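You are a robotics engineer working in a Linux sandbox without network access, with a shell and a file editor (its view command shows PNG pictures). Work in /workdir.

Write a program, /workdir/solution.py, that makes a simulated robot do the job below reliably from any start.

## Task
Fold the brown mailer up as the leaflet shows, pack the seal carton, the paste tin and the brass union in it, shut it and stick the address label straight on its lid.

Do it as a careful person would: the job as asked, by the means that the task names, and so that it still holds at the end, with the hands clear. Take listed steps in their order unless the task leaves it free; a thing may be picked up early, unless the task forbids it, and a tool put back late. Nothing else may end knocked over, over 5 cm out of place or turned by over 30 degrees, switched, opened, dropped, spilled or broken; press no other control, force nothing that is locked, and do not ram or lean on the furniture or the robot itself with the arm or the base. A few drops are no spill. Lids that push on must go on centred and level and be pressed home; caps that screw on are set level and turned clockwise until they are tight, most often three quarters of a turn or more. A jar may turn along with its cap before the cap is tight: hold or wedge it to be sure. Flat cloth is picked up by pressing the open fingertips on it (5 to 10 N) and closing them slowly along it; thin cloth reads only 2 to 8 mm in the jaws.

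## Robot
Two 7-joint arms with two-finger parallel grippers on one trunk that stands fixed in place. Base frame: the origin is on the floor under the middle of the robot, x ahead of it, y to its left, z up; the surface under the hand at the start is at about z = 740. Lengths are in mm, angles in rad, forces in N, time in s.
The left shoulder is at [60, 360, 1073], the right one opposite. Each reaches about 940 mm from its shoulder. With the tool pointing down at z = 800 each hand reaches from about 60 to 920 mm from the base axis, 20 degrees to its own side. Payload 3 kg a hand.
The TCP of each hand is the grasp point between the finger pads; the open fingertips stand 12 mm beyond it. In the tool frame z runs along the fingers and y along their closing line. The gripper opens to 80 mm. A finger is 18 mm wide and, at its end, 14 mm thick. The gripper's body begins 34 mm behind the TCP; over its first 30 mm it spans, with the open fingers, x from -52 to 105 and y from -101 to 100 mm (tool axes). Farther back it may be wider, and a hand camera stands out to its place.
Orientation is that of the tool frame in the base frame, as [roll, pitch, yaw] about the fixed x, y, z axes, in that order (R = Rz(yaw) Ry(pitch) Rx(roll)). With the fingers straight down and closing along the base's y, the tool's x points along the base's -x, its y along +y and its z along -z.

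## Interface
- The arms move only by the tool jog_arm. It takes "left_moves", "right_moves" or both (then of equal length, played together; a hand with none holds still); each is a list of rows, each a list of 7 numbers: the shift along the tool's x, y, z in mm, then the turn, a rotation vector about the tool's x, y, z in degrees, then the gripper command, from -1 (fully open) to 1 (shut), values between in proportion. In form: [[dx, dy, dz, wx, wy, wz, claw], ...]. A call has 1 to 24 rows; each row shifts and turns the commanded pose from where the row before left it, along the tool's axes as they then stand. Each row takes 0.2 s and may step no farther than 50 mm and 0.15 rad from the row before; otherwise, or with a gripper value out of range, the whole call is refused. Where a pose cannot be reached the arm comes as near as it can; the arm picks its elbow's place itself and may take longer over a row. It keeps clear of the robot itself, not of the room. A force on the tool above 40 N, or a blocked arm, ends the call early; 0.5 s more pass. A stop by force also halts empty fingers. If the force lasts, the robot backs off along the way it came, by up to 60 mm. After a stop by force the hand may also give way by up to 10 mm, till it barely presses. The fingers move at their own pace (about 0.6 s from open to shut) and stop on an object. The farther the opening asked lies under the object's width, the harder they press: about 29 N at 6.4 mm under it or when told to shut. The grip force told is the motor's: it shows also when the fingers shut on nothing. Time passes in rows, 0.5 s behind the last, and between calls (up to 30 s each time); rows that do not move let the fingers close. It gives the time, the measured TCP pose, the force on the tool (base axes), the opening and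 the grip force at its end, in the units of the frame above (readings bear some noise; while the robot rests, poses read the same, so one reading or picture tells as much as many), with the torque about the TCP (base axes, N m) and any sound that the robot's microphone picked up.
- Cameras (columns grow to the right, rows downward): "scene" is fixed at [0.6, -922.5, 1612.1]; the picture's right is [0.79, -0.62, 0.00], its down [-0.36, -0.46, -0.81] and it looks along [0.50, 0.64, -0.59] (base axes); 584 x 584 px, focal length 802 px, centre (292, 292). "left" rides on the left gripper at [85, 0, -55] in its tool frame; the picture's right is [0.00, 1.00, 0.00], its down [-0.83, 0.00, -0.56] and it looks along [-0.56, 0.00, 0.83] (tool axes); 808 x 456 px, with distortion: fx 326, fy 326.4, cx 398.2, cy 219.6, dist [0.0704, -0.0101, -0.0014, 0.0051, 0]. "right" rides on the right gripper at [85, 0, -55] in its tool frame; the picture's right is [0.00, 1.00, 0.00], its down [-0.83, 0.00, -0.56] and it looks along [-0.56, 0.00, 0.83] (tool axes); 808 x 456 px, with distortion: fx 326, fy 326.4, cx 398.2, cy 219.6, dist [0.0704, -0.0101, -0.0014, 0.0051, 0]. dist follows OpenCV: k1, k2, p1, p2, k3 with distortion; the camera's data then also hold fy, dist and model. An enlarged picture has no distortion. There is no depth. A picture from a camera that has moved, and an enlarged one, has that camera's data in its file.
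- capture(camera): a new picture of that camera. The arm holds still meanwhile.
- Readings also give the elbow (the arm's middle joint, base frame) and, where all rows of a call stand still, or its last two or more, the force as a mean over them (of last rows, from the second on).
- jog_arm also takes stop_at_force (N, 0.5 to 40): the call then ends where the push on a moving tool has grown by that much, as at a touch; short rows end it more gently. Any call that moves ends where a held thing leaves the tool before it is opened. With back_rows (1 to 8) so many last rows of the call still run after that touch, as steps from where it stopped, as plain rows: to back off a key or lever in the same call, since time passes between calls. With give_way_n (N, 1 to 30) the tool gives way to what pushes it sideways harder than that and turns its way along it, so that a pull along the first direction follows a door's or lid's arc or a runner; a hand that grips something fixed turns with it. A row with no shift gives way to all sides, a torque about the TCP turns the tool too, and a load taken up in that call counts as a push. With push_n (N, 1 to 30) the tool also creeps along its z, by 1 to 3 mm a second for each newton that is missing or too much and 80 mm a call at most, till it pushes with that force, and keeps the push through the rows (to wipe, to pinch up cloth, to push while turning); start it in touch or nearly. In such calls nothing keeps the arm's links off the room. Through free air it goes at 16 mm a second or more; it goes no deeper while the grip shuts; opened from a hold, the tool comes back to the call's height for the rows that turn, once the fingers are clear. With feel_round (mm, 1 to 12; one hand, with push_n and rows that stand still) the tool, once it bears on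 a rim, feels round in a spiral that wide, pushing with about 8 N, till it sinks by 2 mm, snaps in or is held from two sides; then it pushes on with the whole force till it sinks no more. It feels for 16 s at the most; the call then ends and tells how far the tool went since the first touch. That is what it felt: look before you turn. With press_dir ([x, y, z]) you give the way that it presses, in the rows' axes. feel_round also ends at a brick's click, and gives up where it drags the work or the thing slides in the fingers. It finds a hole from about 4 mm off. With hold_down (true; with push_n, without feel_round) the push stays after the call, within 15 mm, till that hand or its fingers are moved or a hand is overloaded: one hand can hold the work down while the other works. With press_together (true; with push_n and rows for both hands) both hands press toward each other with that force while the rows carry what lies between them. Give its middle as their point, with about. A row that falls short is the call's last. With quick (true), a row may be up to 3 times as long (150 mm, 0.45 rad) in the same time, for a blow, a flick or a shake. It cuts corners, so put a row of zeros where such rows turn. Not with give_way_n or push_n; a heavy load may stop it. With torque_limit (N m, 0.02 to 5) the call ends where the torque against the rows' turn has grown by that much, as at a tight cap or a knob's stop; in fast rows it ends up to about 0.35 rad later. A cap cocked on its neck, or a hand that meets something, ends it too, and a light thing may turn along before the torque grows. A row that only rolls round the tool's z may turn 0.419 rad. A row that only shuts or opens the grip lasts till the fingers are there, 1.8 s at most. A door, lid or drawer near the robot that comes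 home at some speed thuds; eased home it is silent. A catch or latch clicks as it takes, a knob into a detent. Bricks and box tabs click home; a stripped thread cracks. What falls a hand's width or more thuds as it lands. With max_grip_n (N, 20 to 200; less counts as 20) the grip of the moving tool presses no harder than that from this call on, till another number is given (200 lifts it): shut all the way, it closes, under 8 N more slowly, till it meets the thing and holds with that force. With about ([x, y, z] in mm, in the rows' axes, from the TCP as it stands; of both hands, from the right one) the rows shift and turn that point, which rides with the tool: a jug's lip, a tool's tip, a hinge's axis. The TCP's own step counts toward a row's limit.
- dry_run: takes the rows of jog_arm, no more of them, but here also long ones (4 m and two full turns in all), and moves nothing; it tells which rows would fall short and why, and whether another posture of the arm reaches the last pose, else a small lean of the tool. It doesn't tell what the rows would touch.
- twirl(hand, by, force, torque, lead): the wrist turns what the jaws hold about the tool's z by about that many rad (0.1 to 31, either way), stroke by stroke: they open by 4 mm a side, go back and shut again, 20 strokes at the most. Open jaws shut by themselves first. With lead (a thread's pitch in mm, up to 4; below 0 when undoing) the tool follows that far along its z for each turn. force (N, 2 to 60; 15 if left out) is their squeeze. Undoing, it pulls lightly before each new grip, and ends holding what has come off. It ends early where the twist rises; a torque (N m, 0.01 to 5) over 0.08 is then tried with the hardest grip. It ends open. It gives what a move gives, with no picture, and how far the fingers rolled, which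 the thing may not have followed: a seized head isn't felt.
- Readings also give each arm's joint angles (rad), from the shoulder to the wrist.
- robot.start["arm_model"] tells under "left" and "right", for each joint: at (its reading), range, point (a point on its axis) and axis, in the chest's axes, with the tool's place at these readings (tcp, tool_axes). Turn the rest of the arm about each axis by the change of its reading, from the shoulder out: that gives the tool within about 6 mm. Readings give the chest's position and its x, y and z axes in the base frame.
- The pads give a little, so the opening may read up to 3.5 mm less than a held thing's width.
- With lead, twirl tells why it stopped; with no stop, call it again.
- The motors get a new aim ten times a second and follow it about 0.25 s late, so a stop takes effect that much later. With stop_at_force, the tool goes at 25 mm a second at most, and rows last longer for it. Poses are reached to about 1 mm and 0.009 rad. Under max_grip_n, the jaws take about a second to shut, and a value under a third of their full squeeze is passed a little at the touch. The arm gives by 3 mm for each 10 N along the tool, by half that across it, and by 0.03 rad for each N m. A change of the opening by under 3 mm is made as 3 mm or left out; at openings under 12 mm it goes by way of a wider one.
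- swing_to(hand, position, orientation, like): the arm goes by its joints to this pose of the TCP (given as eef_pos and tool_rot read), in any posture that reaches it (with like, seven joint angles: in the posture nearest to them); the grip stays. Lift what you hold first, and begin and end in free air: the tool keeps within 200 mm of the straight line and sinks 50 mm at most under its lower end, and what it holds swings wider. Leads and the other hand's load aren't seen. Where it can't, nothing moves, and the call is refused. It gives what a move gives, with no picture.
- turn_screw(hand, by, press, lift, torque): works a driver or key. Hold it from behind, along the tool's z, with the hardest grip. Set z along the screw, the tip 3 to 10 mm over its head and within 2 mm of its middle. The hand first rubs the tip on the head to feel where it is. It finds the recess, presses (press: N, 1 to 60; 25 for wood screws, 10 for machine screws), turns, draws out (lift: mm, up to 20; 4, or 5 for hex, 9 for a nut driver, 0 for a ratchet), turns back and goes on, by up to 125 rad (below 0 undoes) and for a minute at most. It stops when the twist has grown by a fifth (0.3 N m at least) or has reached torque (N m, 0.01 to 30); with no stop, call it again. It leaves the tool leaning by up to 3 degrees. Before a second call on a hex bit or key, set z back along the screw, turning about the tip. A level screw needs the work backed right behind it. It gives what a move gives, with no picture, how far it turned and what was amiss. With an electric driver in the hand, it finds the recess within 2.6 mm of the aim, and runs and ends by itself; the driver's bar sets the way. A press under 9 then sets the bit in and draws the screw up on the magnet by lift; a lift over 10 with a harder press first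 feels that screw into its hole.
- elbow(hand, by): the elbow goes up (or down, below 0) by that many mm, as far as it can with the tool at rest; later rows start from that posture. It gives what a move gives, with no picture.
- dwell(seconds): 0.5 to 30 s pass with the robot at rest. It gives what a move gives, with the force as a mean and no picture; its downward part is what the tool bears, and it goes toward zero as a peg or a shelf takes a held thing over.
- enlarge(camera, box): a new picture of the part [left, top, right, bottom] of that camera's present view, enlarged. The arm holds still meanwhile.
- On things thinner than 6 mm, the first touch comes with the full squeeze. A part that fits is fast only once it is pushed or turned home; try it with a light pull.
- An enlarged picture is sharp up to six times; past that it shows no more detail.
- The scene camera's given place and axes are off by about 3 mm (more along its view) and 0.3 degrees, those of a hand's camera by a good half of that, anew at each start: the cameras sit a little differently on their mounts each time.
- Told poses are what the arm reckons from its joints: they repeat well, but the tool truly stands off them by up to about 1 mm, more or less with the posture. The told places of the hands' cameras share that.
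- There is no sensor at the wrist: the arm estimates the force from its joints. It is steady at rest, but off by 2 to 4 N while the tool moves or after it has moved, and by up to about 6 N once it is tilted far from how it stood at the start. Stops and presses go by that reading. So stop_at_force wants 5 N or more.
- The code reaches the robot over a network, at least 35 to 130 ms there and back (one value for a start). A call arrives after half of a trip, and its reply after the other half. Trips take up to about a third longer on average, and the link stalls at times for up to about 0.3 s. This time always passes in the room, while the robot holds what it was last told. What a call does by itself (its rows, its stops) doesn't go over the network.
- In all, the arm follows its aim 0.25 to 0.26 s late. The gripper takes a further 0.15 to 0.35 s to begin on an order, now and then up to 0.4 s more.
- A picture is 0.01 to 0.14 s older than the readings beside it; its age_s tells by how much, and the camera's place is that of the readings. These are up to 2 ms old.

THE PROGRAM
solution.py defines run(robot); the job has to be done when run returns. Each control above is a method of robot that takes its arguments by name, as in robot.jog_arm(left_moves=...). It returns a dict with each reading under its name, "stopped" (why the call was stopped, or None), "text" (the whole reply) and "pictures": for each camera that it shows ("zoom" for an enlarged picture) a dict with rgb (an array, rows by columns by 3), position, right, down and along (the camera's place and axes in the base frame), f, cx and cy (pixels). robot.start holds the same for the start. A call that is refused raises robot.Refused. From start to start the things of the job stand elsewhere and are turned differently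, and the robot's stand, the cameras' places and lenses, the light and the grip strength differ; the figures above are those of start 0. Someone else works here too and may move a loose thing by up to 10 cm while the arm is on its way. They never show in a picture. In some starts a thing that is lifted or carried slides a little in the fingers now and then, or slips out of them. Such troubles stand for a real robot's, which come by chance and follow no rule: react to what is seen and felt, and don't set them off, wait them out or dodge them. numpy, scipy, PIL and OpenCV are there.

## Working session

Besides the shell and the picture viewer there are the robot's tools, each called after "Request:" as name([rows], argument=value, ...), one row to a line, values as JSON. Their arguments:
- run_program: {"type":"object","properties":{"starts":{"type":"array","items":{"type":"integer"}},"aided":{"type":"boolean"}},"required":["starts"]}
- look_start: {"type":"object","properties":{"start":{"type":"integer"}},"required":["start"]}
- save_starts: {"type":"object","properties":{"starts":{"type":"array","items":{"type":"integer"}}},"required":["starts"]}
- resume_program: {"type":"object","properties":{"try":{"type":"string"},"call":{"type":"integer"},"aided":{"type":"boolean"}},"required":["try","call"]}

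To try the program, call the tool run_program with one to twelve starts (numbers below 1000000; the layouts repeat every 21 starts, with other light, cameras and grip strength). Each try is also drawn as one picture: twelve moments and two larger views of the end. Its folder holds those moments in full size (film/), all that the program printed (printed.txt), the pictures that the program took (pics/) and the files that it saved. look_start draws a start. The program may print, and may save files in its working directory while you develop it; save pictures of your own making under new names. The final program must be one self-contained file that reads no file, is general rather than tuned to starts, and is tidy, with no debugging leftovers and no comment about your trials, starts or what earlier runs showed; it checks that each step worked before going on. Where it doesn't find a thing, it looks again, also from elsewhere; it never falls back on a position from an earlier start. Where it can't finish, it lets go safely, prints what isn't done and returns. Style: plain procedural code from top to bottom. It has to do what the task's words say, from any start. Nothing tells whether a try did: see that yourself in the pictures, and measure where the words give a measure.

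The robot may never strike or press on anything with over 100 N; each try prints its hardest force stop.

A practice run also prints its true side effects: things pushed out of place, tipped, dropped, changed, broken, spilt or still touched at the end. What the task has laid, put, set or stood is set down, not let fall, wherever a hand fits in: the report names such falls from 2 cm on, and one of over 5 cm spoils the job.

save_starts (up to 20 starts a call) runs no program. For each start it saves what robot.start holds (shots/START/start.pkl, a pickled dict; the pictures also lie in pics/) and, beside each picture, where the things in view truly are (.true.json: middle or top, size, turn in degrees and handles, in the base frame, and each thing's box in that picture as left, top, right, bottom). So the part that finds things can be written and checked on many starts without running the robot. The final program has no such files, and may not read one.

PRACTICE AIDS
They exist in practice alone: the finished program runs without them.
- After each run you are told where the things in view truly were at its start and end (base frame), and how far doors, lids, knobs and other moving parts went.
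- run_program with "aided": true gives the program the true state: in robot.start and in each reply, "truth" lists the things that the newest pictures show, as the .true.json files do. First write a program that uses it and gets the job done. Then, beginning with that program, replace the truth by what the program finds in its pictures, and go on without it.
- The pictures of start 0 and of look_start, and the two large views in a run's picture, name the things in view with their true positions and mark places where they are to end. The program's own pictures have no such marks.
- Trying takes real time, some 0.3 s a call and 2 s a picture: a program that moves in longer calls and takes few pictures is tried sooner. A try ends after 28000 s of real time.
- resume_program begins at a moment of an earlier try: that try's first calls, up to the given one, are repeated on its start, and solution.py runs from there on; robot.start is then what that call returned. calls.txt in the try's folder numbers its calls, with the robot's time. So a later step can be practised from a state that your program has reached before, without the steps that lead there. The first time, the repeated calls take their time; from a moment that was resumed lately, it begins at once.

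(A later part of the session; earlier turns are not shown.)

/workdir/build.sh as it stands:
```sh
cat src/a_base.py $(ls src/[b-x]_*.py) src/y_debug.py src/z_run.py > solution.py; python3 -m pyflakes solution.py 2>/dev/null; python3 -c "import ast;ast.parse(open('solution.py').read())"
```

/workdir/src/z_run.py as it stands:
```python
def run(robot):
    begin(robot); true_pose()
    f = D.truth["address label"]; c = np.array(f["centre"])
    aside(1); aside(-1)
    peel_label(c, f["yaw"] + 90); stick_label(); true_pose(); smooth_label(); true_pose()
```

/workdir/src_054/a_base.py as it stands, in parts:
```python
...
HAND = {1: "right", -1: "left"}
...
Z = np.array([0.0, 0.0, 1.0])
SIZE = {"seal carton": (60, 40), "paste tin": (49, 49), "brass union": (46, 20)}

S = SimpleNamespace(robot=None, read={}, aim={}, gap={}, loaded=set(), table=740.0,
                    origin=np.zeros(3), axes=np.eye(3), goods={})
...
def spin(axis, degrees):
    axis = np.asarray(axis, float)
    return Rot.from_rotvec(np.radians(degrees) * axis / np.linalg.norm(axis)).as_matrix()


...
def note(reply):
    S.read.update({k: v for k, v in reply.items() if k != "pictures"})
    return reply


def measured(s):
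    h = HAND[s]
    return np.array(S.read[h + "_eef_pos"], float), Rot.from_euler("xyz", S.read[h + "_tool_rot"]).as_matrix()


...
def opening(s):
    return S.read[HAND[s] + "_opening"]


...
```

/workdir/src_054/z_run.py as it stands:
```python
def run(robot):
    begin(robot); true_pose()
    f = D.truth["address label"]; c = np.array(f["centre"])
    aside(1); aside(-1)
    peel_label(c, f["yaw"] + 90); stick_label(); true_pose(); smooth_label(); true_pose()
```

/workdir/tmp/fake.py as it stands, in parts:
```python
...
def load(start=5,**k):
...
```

View /workdir/tmp/a.png

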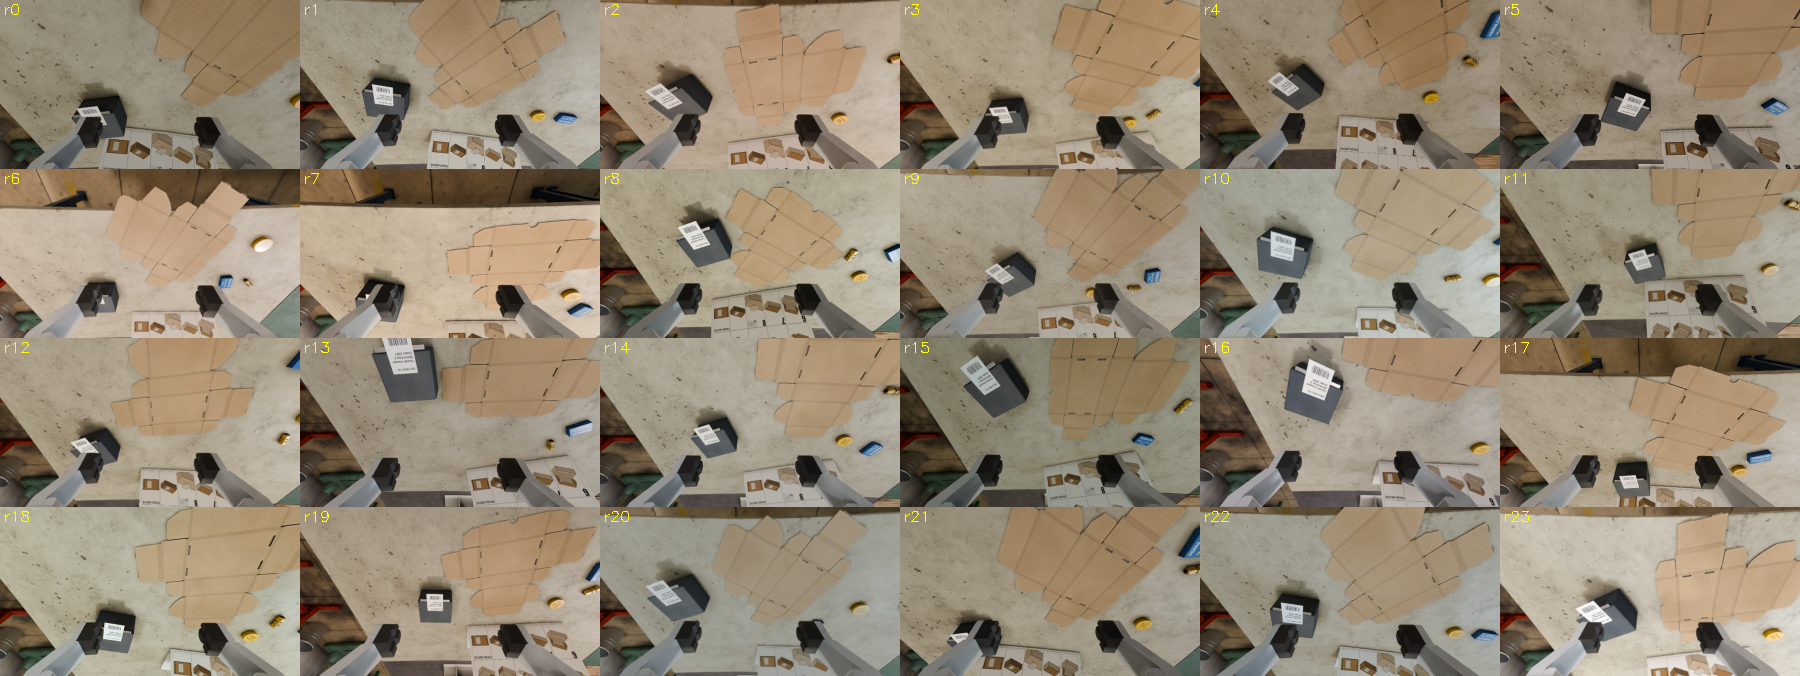

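View /workdir/tmp/b.png

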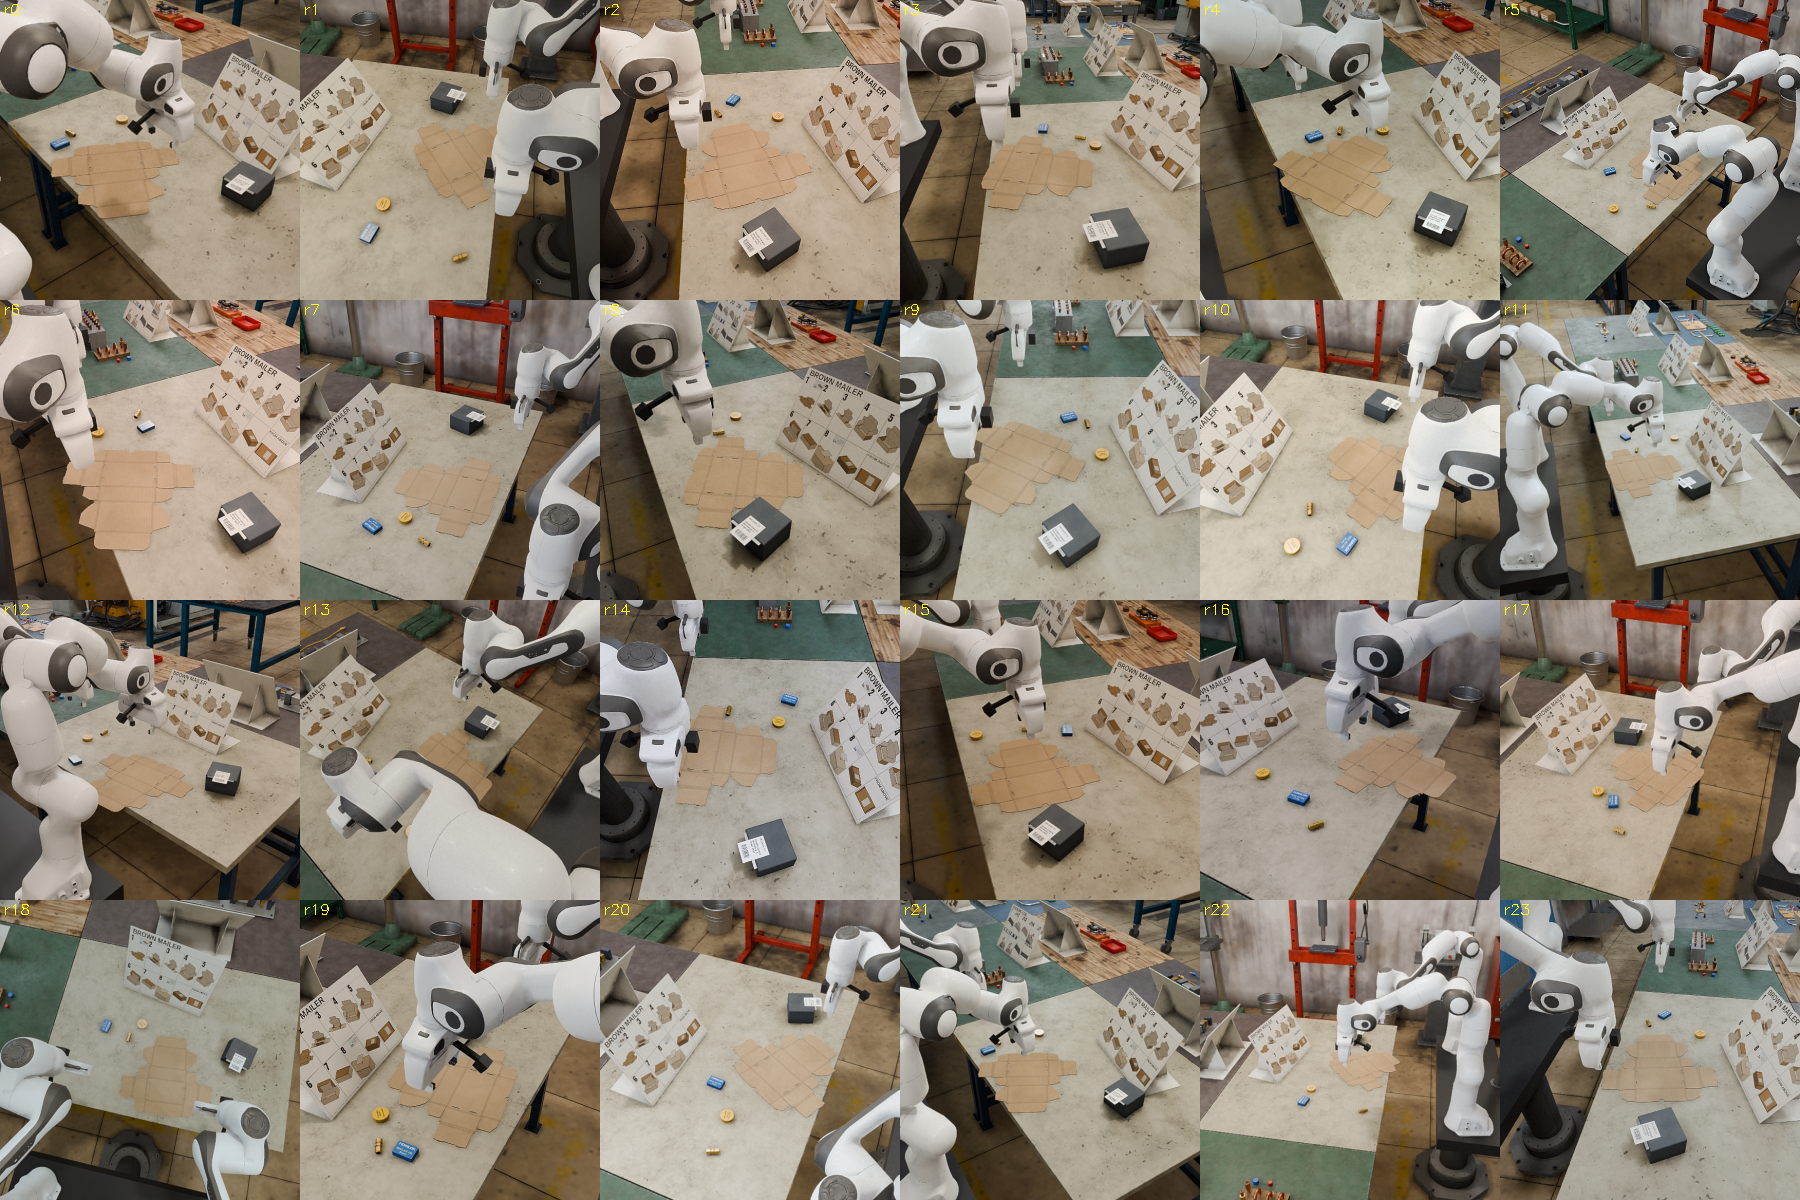

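```bash
cd /workdir
grep -n "def proj" -A14 dev/lib0.py; cat shots/0/pics/000_right.json; python3 - <<'E'
import pickle
d=pickle.load(open('shots/0/start.pkl','rb'));print({k:(v if k!='rgb' else (v.shape,v.dtype)) for k,v in d['pictures']['right'].items()});print({k:v for k,v in d['pictures']['scene'].items() if k!='rgb'});print(list(d))
E
ls runs/037_start5/pics | head -30 | tr '\n' ' '
```

```text
58:def proj(P,X):
59-    X=np.atleast_2d(X)-P['position'];z=X@P['along'];x=X@P['right']/z;y=X@P['down']/z
60-    if 'dist' in P:
61-        k1,k2,p1,p2,k3=P['dist'];r2=x*x+y*y;f=1+r2*(k1+r2*(k2+r2*k3))
62-        x,y=x*f+2*p1*x*y+p2*(r2+2*x*x),y*f+p1*(r2+2*y*y)+2*p2*x*y
63-    return np.c_[P['f']*x+P['cx'],P.get('fy',P['f'])*y+P['cy']]
64-def zat(X,half=200):
65-    if not hasattr(S,'scene'): S.scene=(S.robot.start.get('pictures') or {}).get('scene') or cap('scene')
66-    P=S.scene
67-    u=proj(P,X)[0];s=half*P['f']/np.dot(np.array(X)-P['position'],P['along'])
68-    u=np.clip(u,s,584-s)
69-    return zoom('scene',[u[0]-s,u[1]-s,u[0]+s,u[1]+s])
70-def mframe():
71-    m=S.truth['brown mailer'];return np.array([*m['centre'][:2],740.]),Rz(m['yaw'])
72-def angles():
{"position": [525.9, -211.8, 1035.6], "right": [0.0027, 1.0, 0.001], "down": [0.8276, -0.0027, 0.5612], "along": [0.5612, -0.0007, -0.8276], "f": 326.0, "cx": 398.2, "cy": 219.6, "fy": 326.4, "dist": [0.0704, -0.0101, -0.0014, 0.0051, 0], "model": "radial", "age_s": 0.084}{'position': array([ 525.9, -211.8, 1035.6]), 'right': array([0.0027, 1.    , 0.001 ]), 'down': array([ 0.8276, -0.0027,  0.5612]), 'along': array([ 5.612e-01, -7.000e-04, -8.276e-01]), 'f': 326.0, 'cx': 398.2, 'cy': 219.6, 'fy': 326.4, 'dist': array([ 0.0704, -0.0101, -0.0014,  0.0051,  0.    ]), 'model': 'radial', 'age_s': 0.084, 'rgb': ((456,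 808, 3), dtype('uint8'))}
{'position': array([ 6.0000e-01, -9.2250e+02,  1.6121e+03]), 'right': array([ 0.786 , -0.6182,  0.    ]), 'down': array([-0.3617, -0.4599, -0.811 ]), 'along': array([ 0.5013,  0.6374, -0.5851]), 'f': 802.3, 'cx': 292.0, 'cy': 292.0, 'age_s': 0.071}
['stopped', 'text', 'time', 'left_eef_pos', 'left_tool_rot', 'left_wrist_force', 'left_ft_torque', 'left_opening', 'left_grasp_force', 'left_joint angles', 'left_elbow', 'right_eef_pos', 'right_tool_rot', 'right_wrist_force', 'right_ft_torque', 'right_opening', 'right_grasp_force', 'right_joint angles', 'right_elbow', 'chest position', 'chest axes', 'pictures', 'arm_model']
000_left.json 000_left.png 000_right.json 000_right.png 000_scene.json 000_scene.png 001_scene.json 001_scene.png 002_left.json 002_left.png 003_right.json 003_right.png 015_scene.json 015_scene.png 016_left.json 016_left.png 017_right.json 017_right.png 028_scene.json 028_scene.png 029_left.json 029_left.png 030_right.json 030_right.png 041_scene.json 041_scene.png 042_left.json 042_left.png 043_right.json 043_right.png 
```

```bash
cd /workdir && cat > src/b_see.py <<'E'


# ---------------------------------------------------------------- seeing
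# A thing is a list of convex pieces. It is found by moving its outline over the pictures till it covers as
# many pixels of its colour, and as few others, as it can.

def block(x, y, z):
    return np.array([(a, b, c) for a in x for b in y for c in z], float)


def prism(outline, low, high):
    return np.array([(x, y, z) for x, y in outline for z in (low, high)], float)


def placed(pieces, x, y, yaw, z=0.0):
    R = spin(Z, yaw)
    return [piece @ R.T + [x, y, S.table + z] for piece in pieces]


def cover(view, pieces):
    """The pixels of a view that these pieces cover."""
    mask = np.zeros(view.shape, np.uint8)
    for piece in pieces:
        q = (piece - view.position) @ view.lens
        if q[:, 2].max() > 20:
            u = np.clip(q[:, :2] / np.maximum(q[:, 2:], 20) * view.focal + view.centre, -8000, 8000)
            cv2.fillConvexPoly(mask, cv2.convexHull((u * 16).astype(np.int32)), 1, shift=4)
    return mask


def robot_pieces(s):
    """What can hide things from a hand's camera: its own fingers, and the other hand with its forearm."""
    def fingers(side):
        half = opening(side) / 2
        return [prism([(-12, k * (half - 3)), (12, k * (half - 3))], 14, 14).tolist()
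                + block((-12, 12), (k * (half - 3), k * (half + 17)), (-8, 14)).tolist()
                + block((-14, 14), (k * half, k * (half + 34)), (-36,)).tolist() for k in (1, -1)]

    (p, R), (q, Q) = measured(s), measured(-s)
    cube = block(*[(-1, 1)] * 3)
    hand = [block((-56, 25), (-105, 105), (-32, -110)), block((0, 114), (-18, 18), (-45, -110)),
            block((-60, 60), (-60, 60), (-110, -280))]
    forearm = np.vstack([q - 212 * Q[:, 2] + 95 * cube, S.read[HAND[-s] + "_elbow"] + 80 * cube])
    return ([np.array(piece) @ R.T + p for piece in fingers(s)]
            + [np.array(piece) @ Q.T + q for piece in fingers(-s) + hand] + [forearm])


def rate(value, low, high):
    return np.clip(2 * (value - low) / (high - low) - 1, -1, 1).astype(np.float32)


def look(s):
    """A picture from a hand's camera, with each pixel rated from -1 to 1 for the colours of the job."""
    shot = note(S.robot.capture(camera=HAND[s]))["pictures"][HAND[s]]
    focal = np.array([shot["f"], shot.get("fy", shot["f"])])
    centre = np.array([shot["cx"], shot["cy"]]) - 0.5
    matrix = np.array([[focal[0], 0, centre[0]], [0, focal[1], centre[1]], [0, 0, 1]])
    rgb = np.dstack([shot["rgb"], np.ones(shot["rgb"].shape[:2])]).astype(np.float32)
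    rgb = cv2.undistort(rgb, matrix, np.array(shot.get("dist", np.zeros(5)), float))
    view = SimpleNamespace(shape=rgb.shape[:2], position=np.array(shot["position"], float), focal=focal,
                           centre=centre, lens=np.column_stack([shot["right"], shot["down"], shot["along"]]))
    rows, columns = np.indices(view.shape)
    rays = np.dstack([(columns - centre[0]) / focal[0], (rows - centre[1]) / focal[1], np.ones(view.shape)])
    rays = rays @ view.lens.T
    view.reach = (view.position[2] - S.table) / np.maximum(-rays[..., 2], 1e-3)
    view.ground = view.position[:2] + rays[..., :2] * view.reach[..., None]
    view.clear = (rgb[..., 3] > 0.99) & (cover(view, robot_pieces(s)) == 0)
    x, y = view.ground[..., 0], view.ground[..., 1]
    known = view.clear & (x > S.edge + 4) & (x < FAR) & (np.abs(y) < SIDE)

    red, green, blue = np.log(cv2.GaussianBlur(rgb[..., :3], (0, 0), 0.7) + 6).transpose(2, 0, 1)
    bare = known & (green >= np.percentile(green[known], 35))
    bare &= red - blue <= np.percentile((red - blue)[bare], 8) + 0.14
    red, green, blue = (c - np.median(c[bare]) for c in (red, green, blue))
    view.light = green
    yellow = (green - blue) - 1.5 * (red - green)
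    view.rated = {"card": np.minimum(rate(red - blue, 0.06, 0.28), rate(red - green, 0.0, 0.12)) * known,
                  "blue": rate(blue - red, 0.05, 0.45) * known,
                  "yellow": rate(yellow, 0.08, 0.32) * known,
                  "dark": np.minimum(rate(green, -0.2, -0.5), rate(red - blue, 0.12, -0.04)) * known,
                  "white": rate(green, -0.55, -0.05) * known}
    return view


def score(views, layers):
    return sum(float(view.rated[colour][cover(view, pieces) > 0].sum()) for view in views for colour, pieces in layers)
E
python3 - <<'E'
s=open('src/a_base.py').read()
s=s.replace("loaded=set(), table=740.0,","table=740.0, edge=440.0,")
s=s.replace('''SIZE = {''','''FAR, SIDE = 960.0, 520.0                 # how far ahead and to either side the job's things are sought
SIZE = {''')
open('src/a_base.py','w').write(s)
E
cat > tmp/off.py <<'E'
"offline vision helper: feeds saved pictures to look()"
import sys,glob,json,pickle,cv2,numpy as np
from scipy.spatial.transform import Rotation as Rot
sys.path.insert(0,'/workdir/tmp')
def code():
    g={};exec(''.join(open(f).read() for f in sorted(glob.glob('/workdir/src/[a-x]_*.py'))),g);return g
class Rb:
    def __init__(s,d): s.d=d
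    def capture(s,camera): return s.d
def shot_views(g,start,sides=(1,-1)):
    d=pickle.load(open(f'/workdir/shots/{start}/start.pkl','rb'));g['S'].robot=Rb(d);out=[]
    for s in sides:
        v=g['look'](s);v.rgb=und(d['pictures'][g['HAND'][s]],v);out.append(v)
    return out
def pkl_view(g,f):
    s,d=pickle.load(open(f,'rb'));g['S'].robot=Rb(d);v=g['look'](s);v.rgb=und(d['pictures'][g['HAND'][s]],v);v.truth={t['name']:t for t in d.get('truth',[])};return v
def und(P,v):
    K=np.array([[v.focal[0],0,v.centre[0]],[0,v.focal[1],v.centre[1]],[0,0,1]]);return cv2.undistort(np.ascontiguousarray(P['rgb']),K,np.array(P['dist']))
def feat(v,keys): 
    return np.dstack([((v.rated[k]+1)*127).astype(np.uint8) for k in keys])
def sheet(ims,cols,w,out='/workdir/tmp/a.png'):
    ims=[cv2.resize(i,(w,int(i.shape[0]*w/i.shape[1])),interpolation=cv2.INTER_AREA) for i in ims];ims+=[0*ims[0]]*(-len(ims)%cols)
    cv2.imwrite(out,np.vstack([np.hstack(ims[k:k+cols]) for k in range(0,len(ims),cols)])[:,:,::-1])
def outline(g,v,pieces,im=None,col=(255,0,0)):
    im=v.rgb.copy() if im is None else im
    c,_=cv2.findContours(g['cover'](v,pieces),cv2.RETR_LIST,cv2.CHAIN_APPROX_NONE);cv2.drawContours(im,c,-1,col,1);return im
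E
cat > tmp/v1.py <<'E'
from off import *
g=code();ims=[]
for s in (0,6,7,10,13,16,20,23):
    for v in shot_views(g,s): ims+=[v.rgb,feat(v,('card','yellow','blue'))]
sheet(ims,4,420)
E
python3 tmp/v1.py
```

```text
(no output)
```

View /workdir/tmp/a.png

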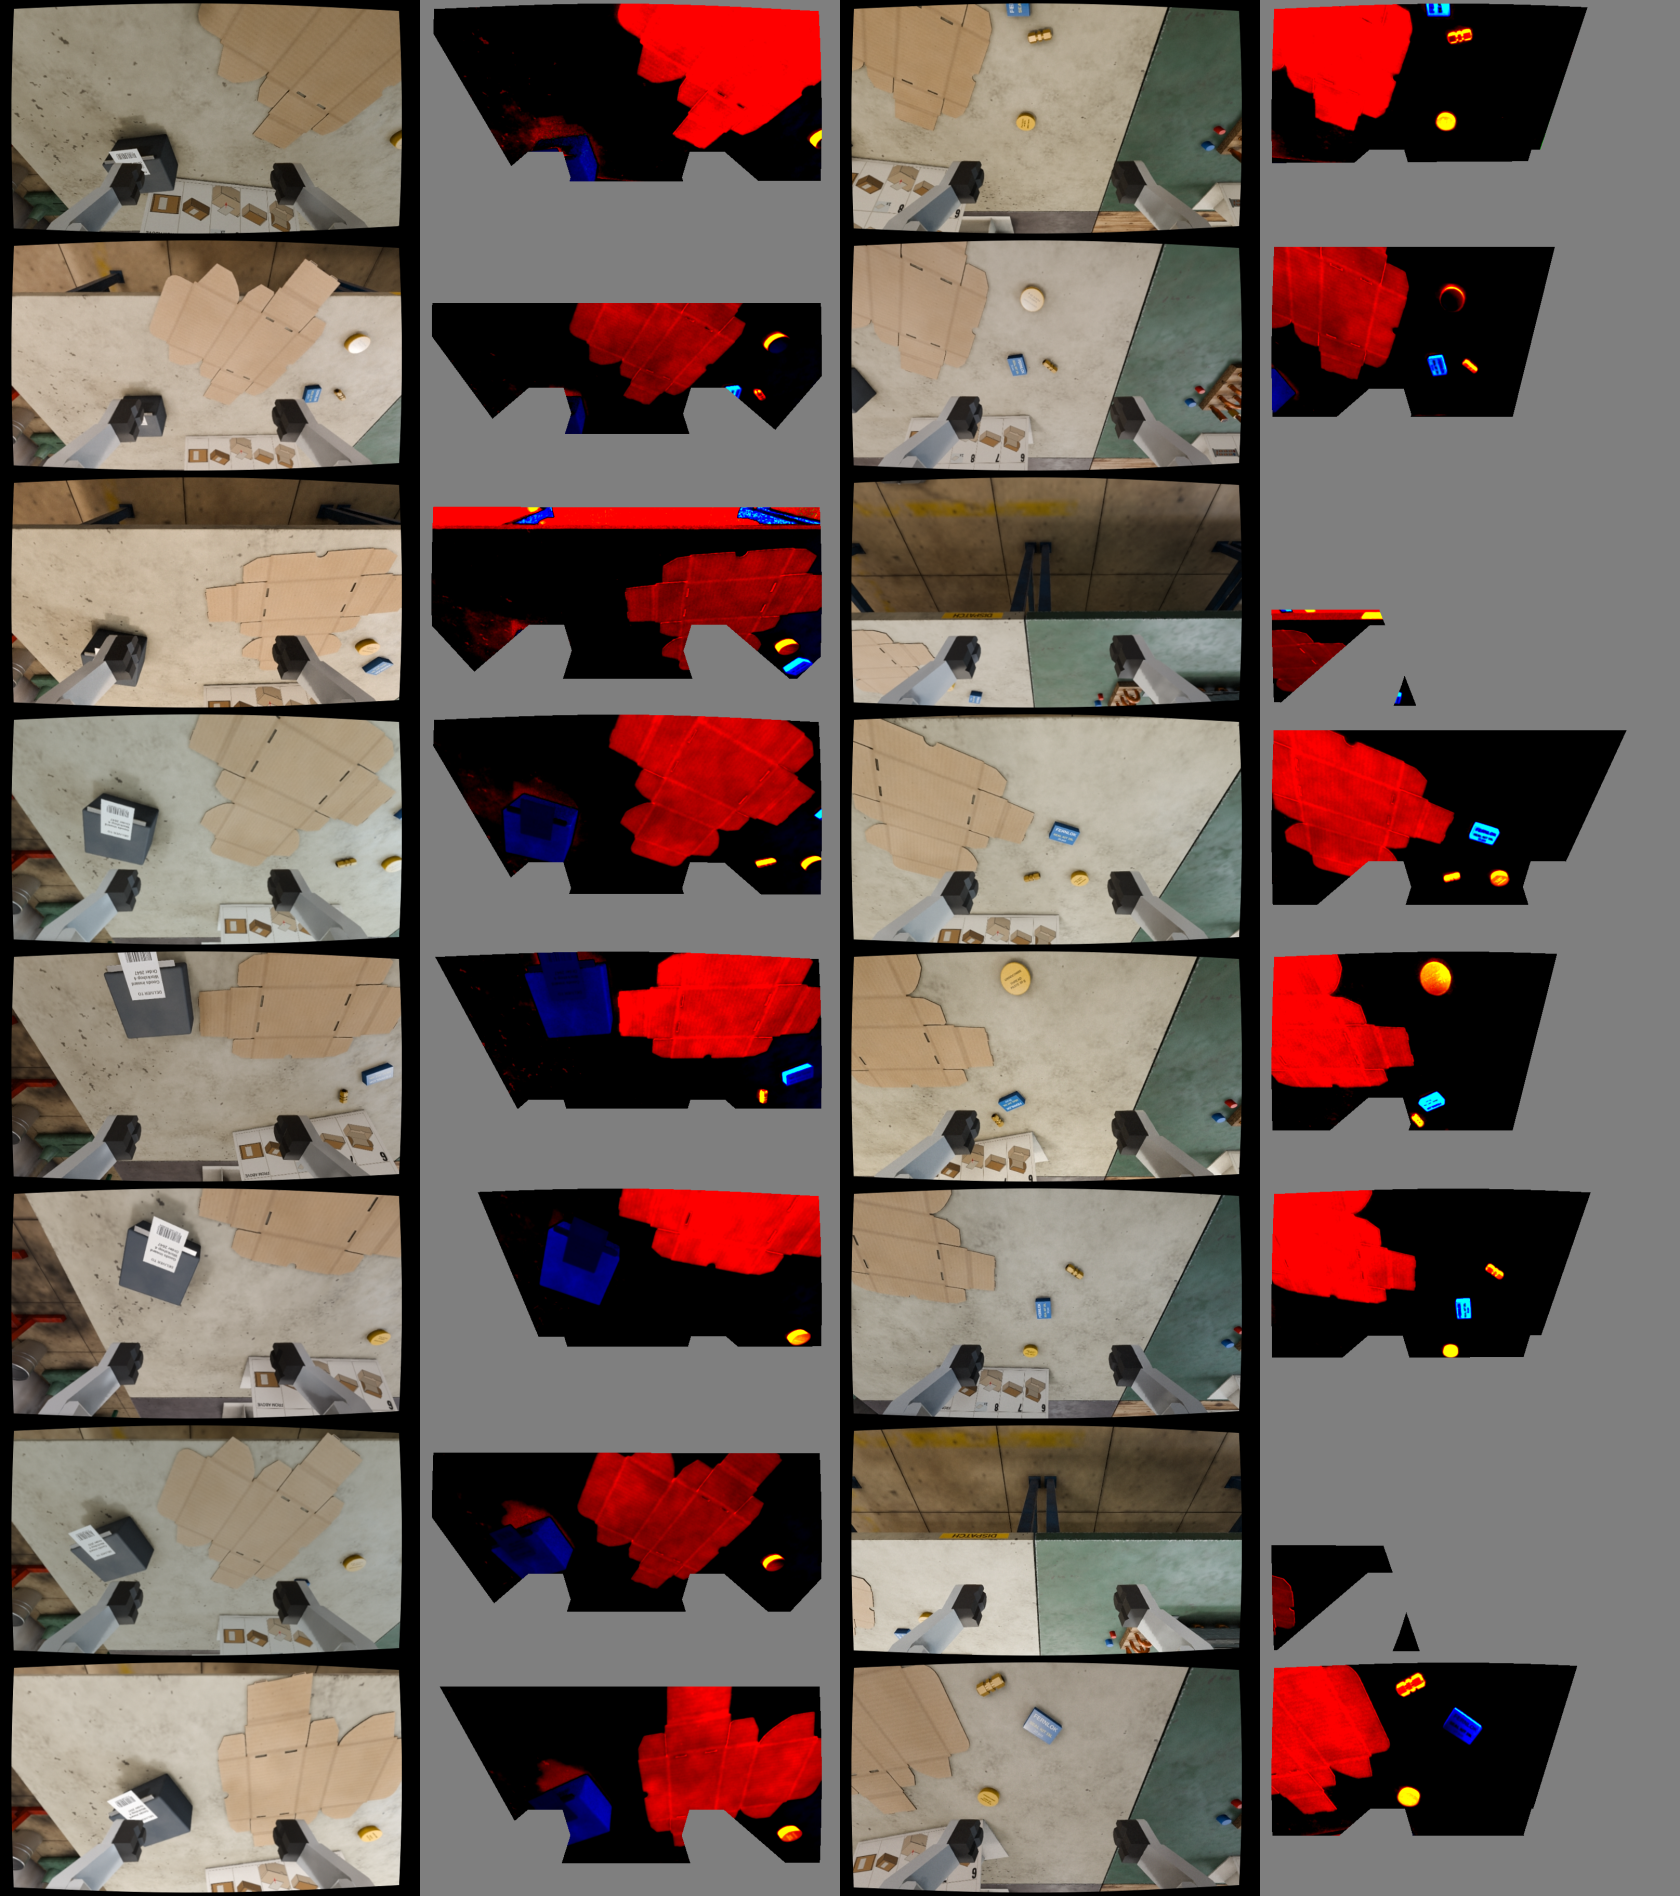

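```bash
cd /workdir; ls src tmp; wc -l src/*; cat build.sh go.sh
```

```text
src:
a_base.py
b_see.py
c_fold.py
d_goods.py
e_shut.py
f_label.py
y_debug.py
z_run.py

tmp:
a.png
arm.py
b.png
call.sh
fake.py
geo.py
hv.py
lay.py
mont.py
off.py
rect.py
sc0.png
sc1.png
sc2.png
sc3.png
t1.py
t2.py
t3.py
t4.py
t5.py
v1.py
z_drag.py
z_label.py
  187 src/a_base.py
   86 src/b_see.py
  235 src/c_fold.py
   57 src/d_goods.py
  118 src/e_shut.py
   67 src/f_label.py
   66 src/y_debug.py
    5 src/z_run.py
  821 total
cat src/a_base.py $(ls src/[b-x]_*.py) src/y_debug.py src/z_run.py > solution.py; python3 -m pyflakes solution.py 2>/dev/null; python3 -c "import ast;ast.parse(open('solution.py').read())"
#!/bin/sh
# usage: go.sh 'python statements'  -> dev main
printf 'def run(robot):\n    begin(robot)\n    %s\n' "$1" > src/z_run.py; sh build.sh
```

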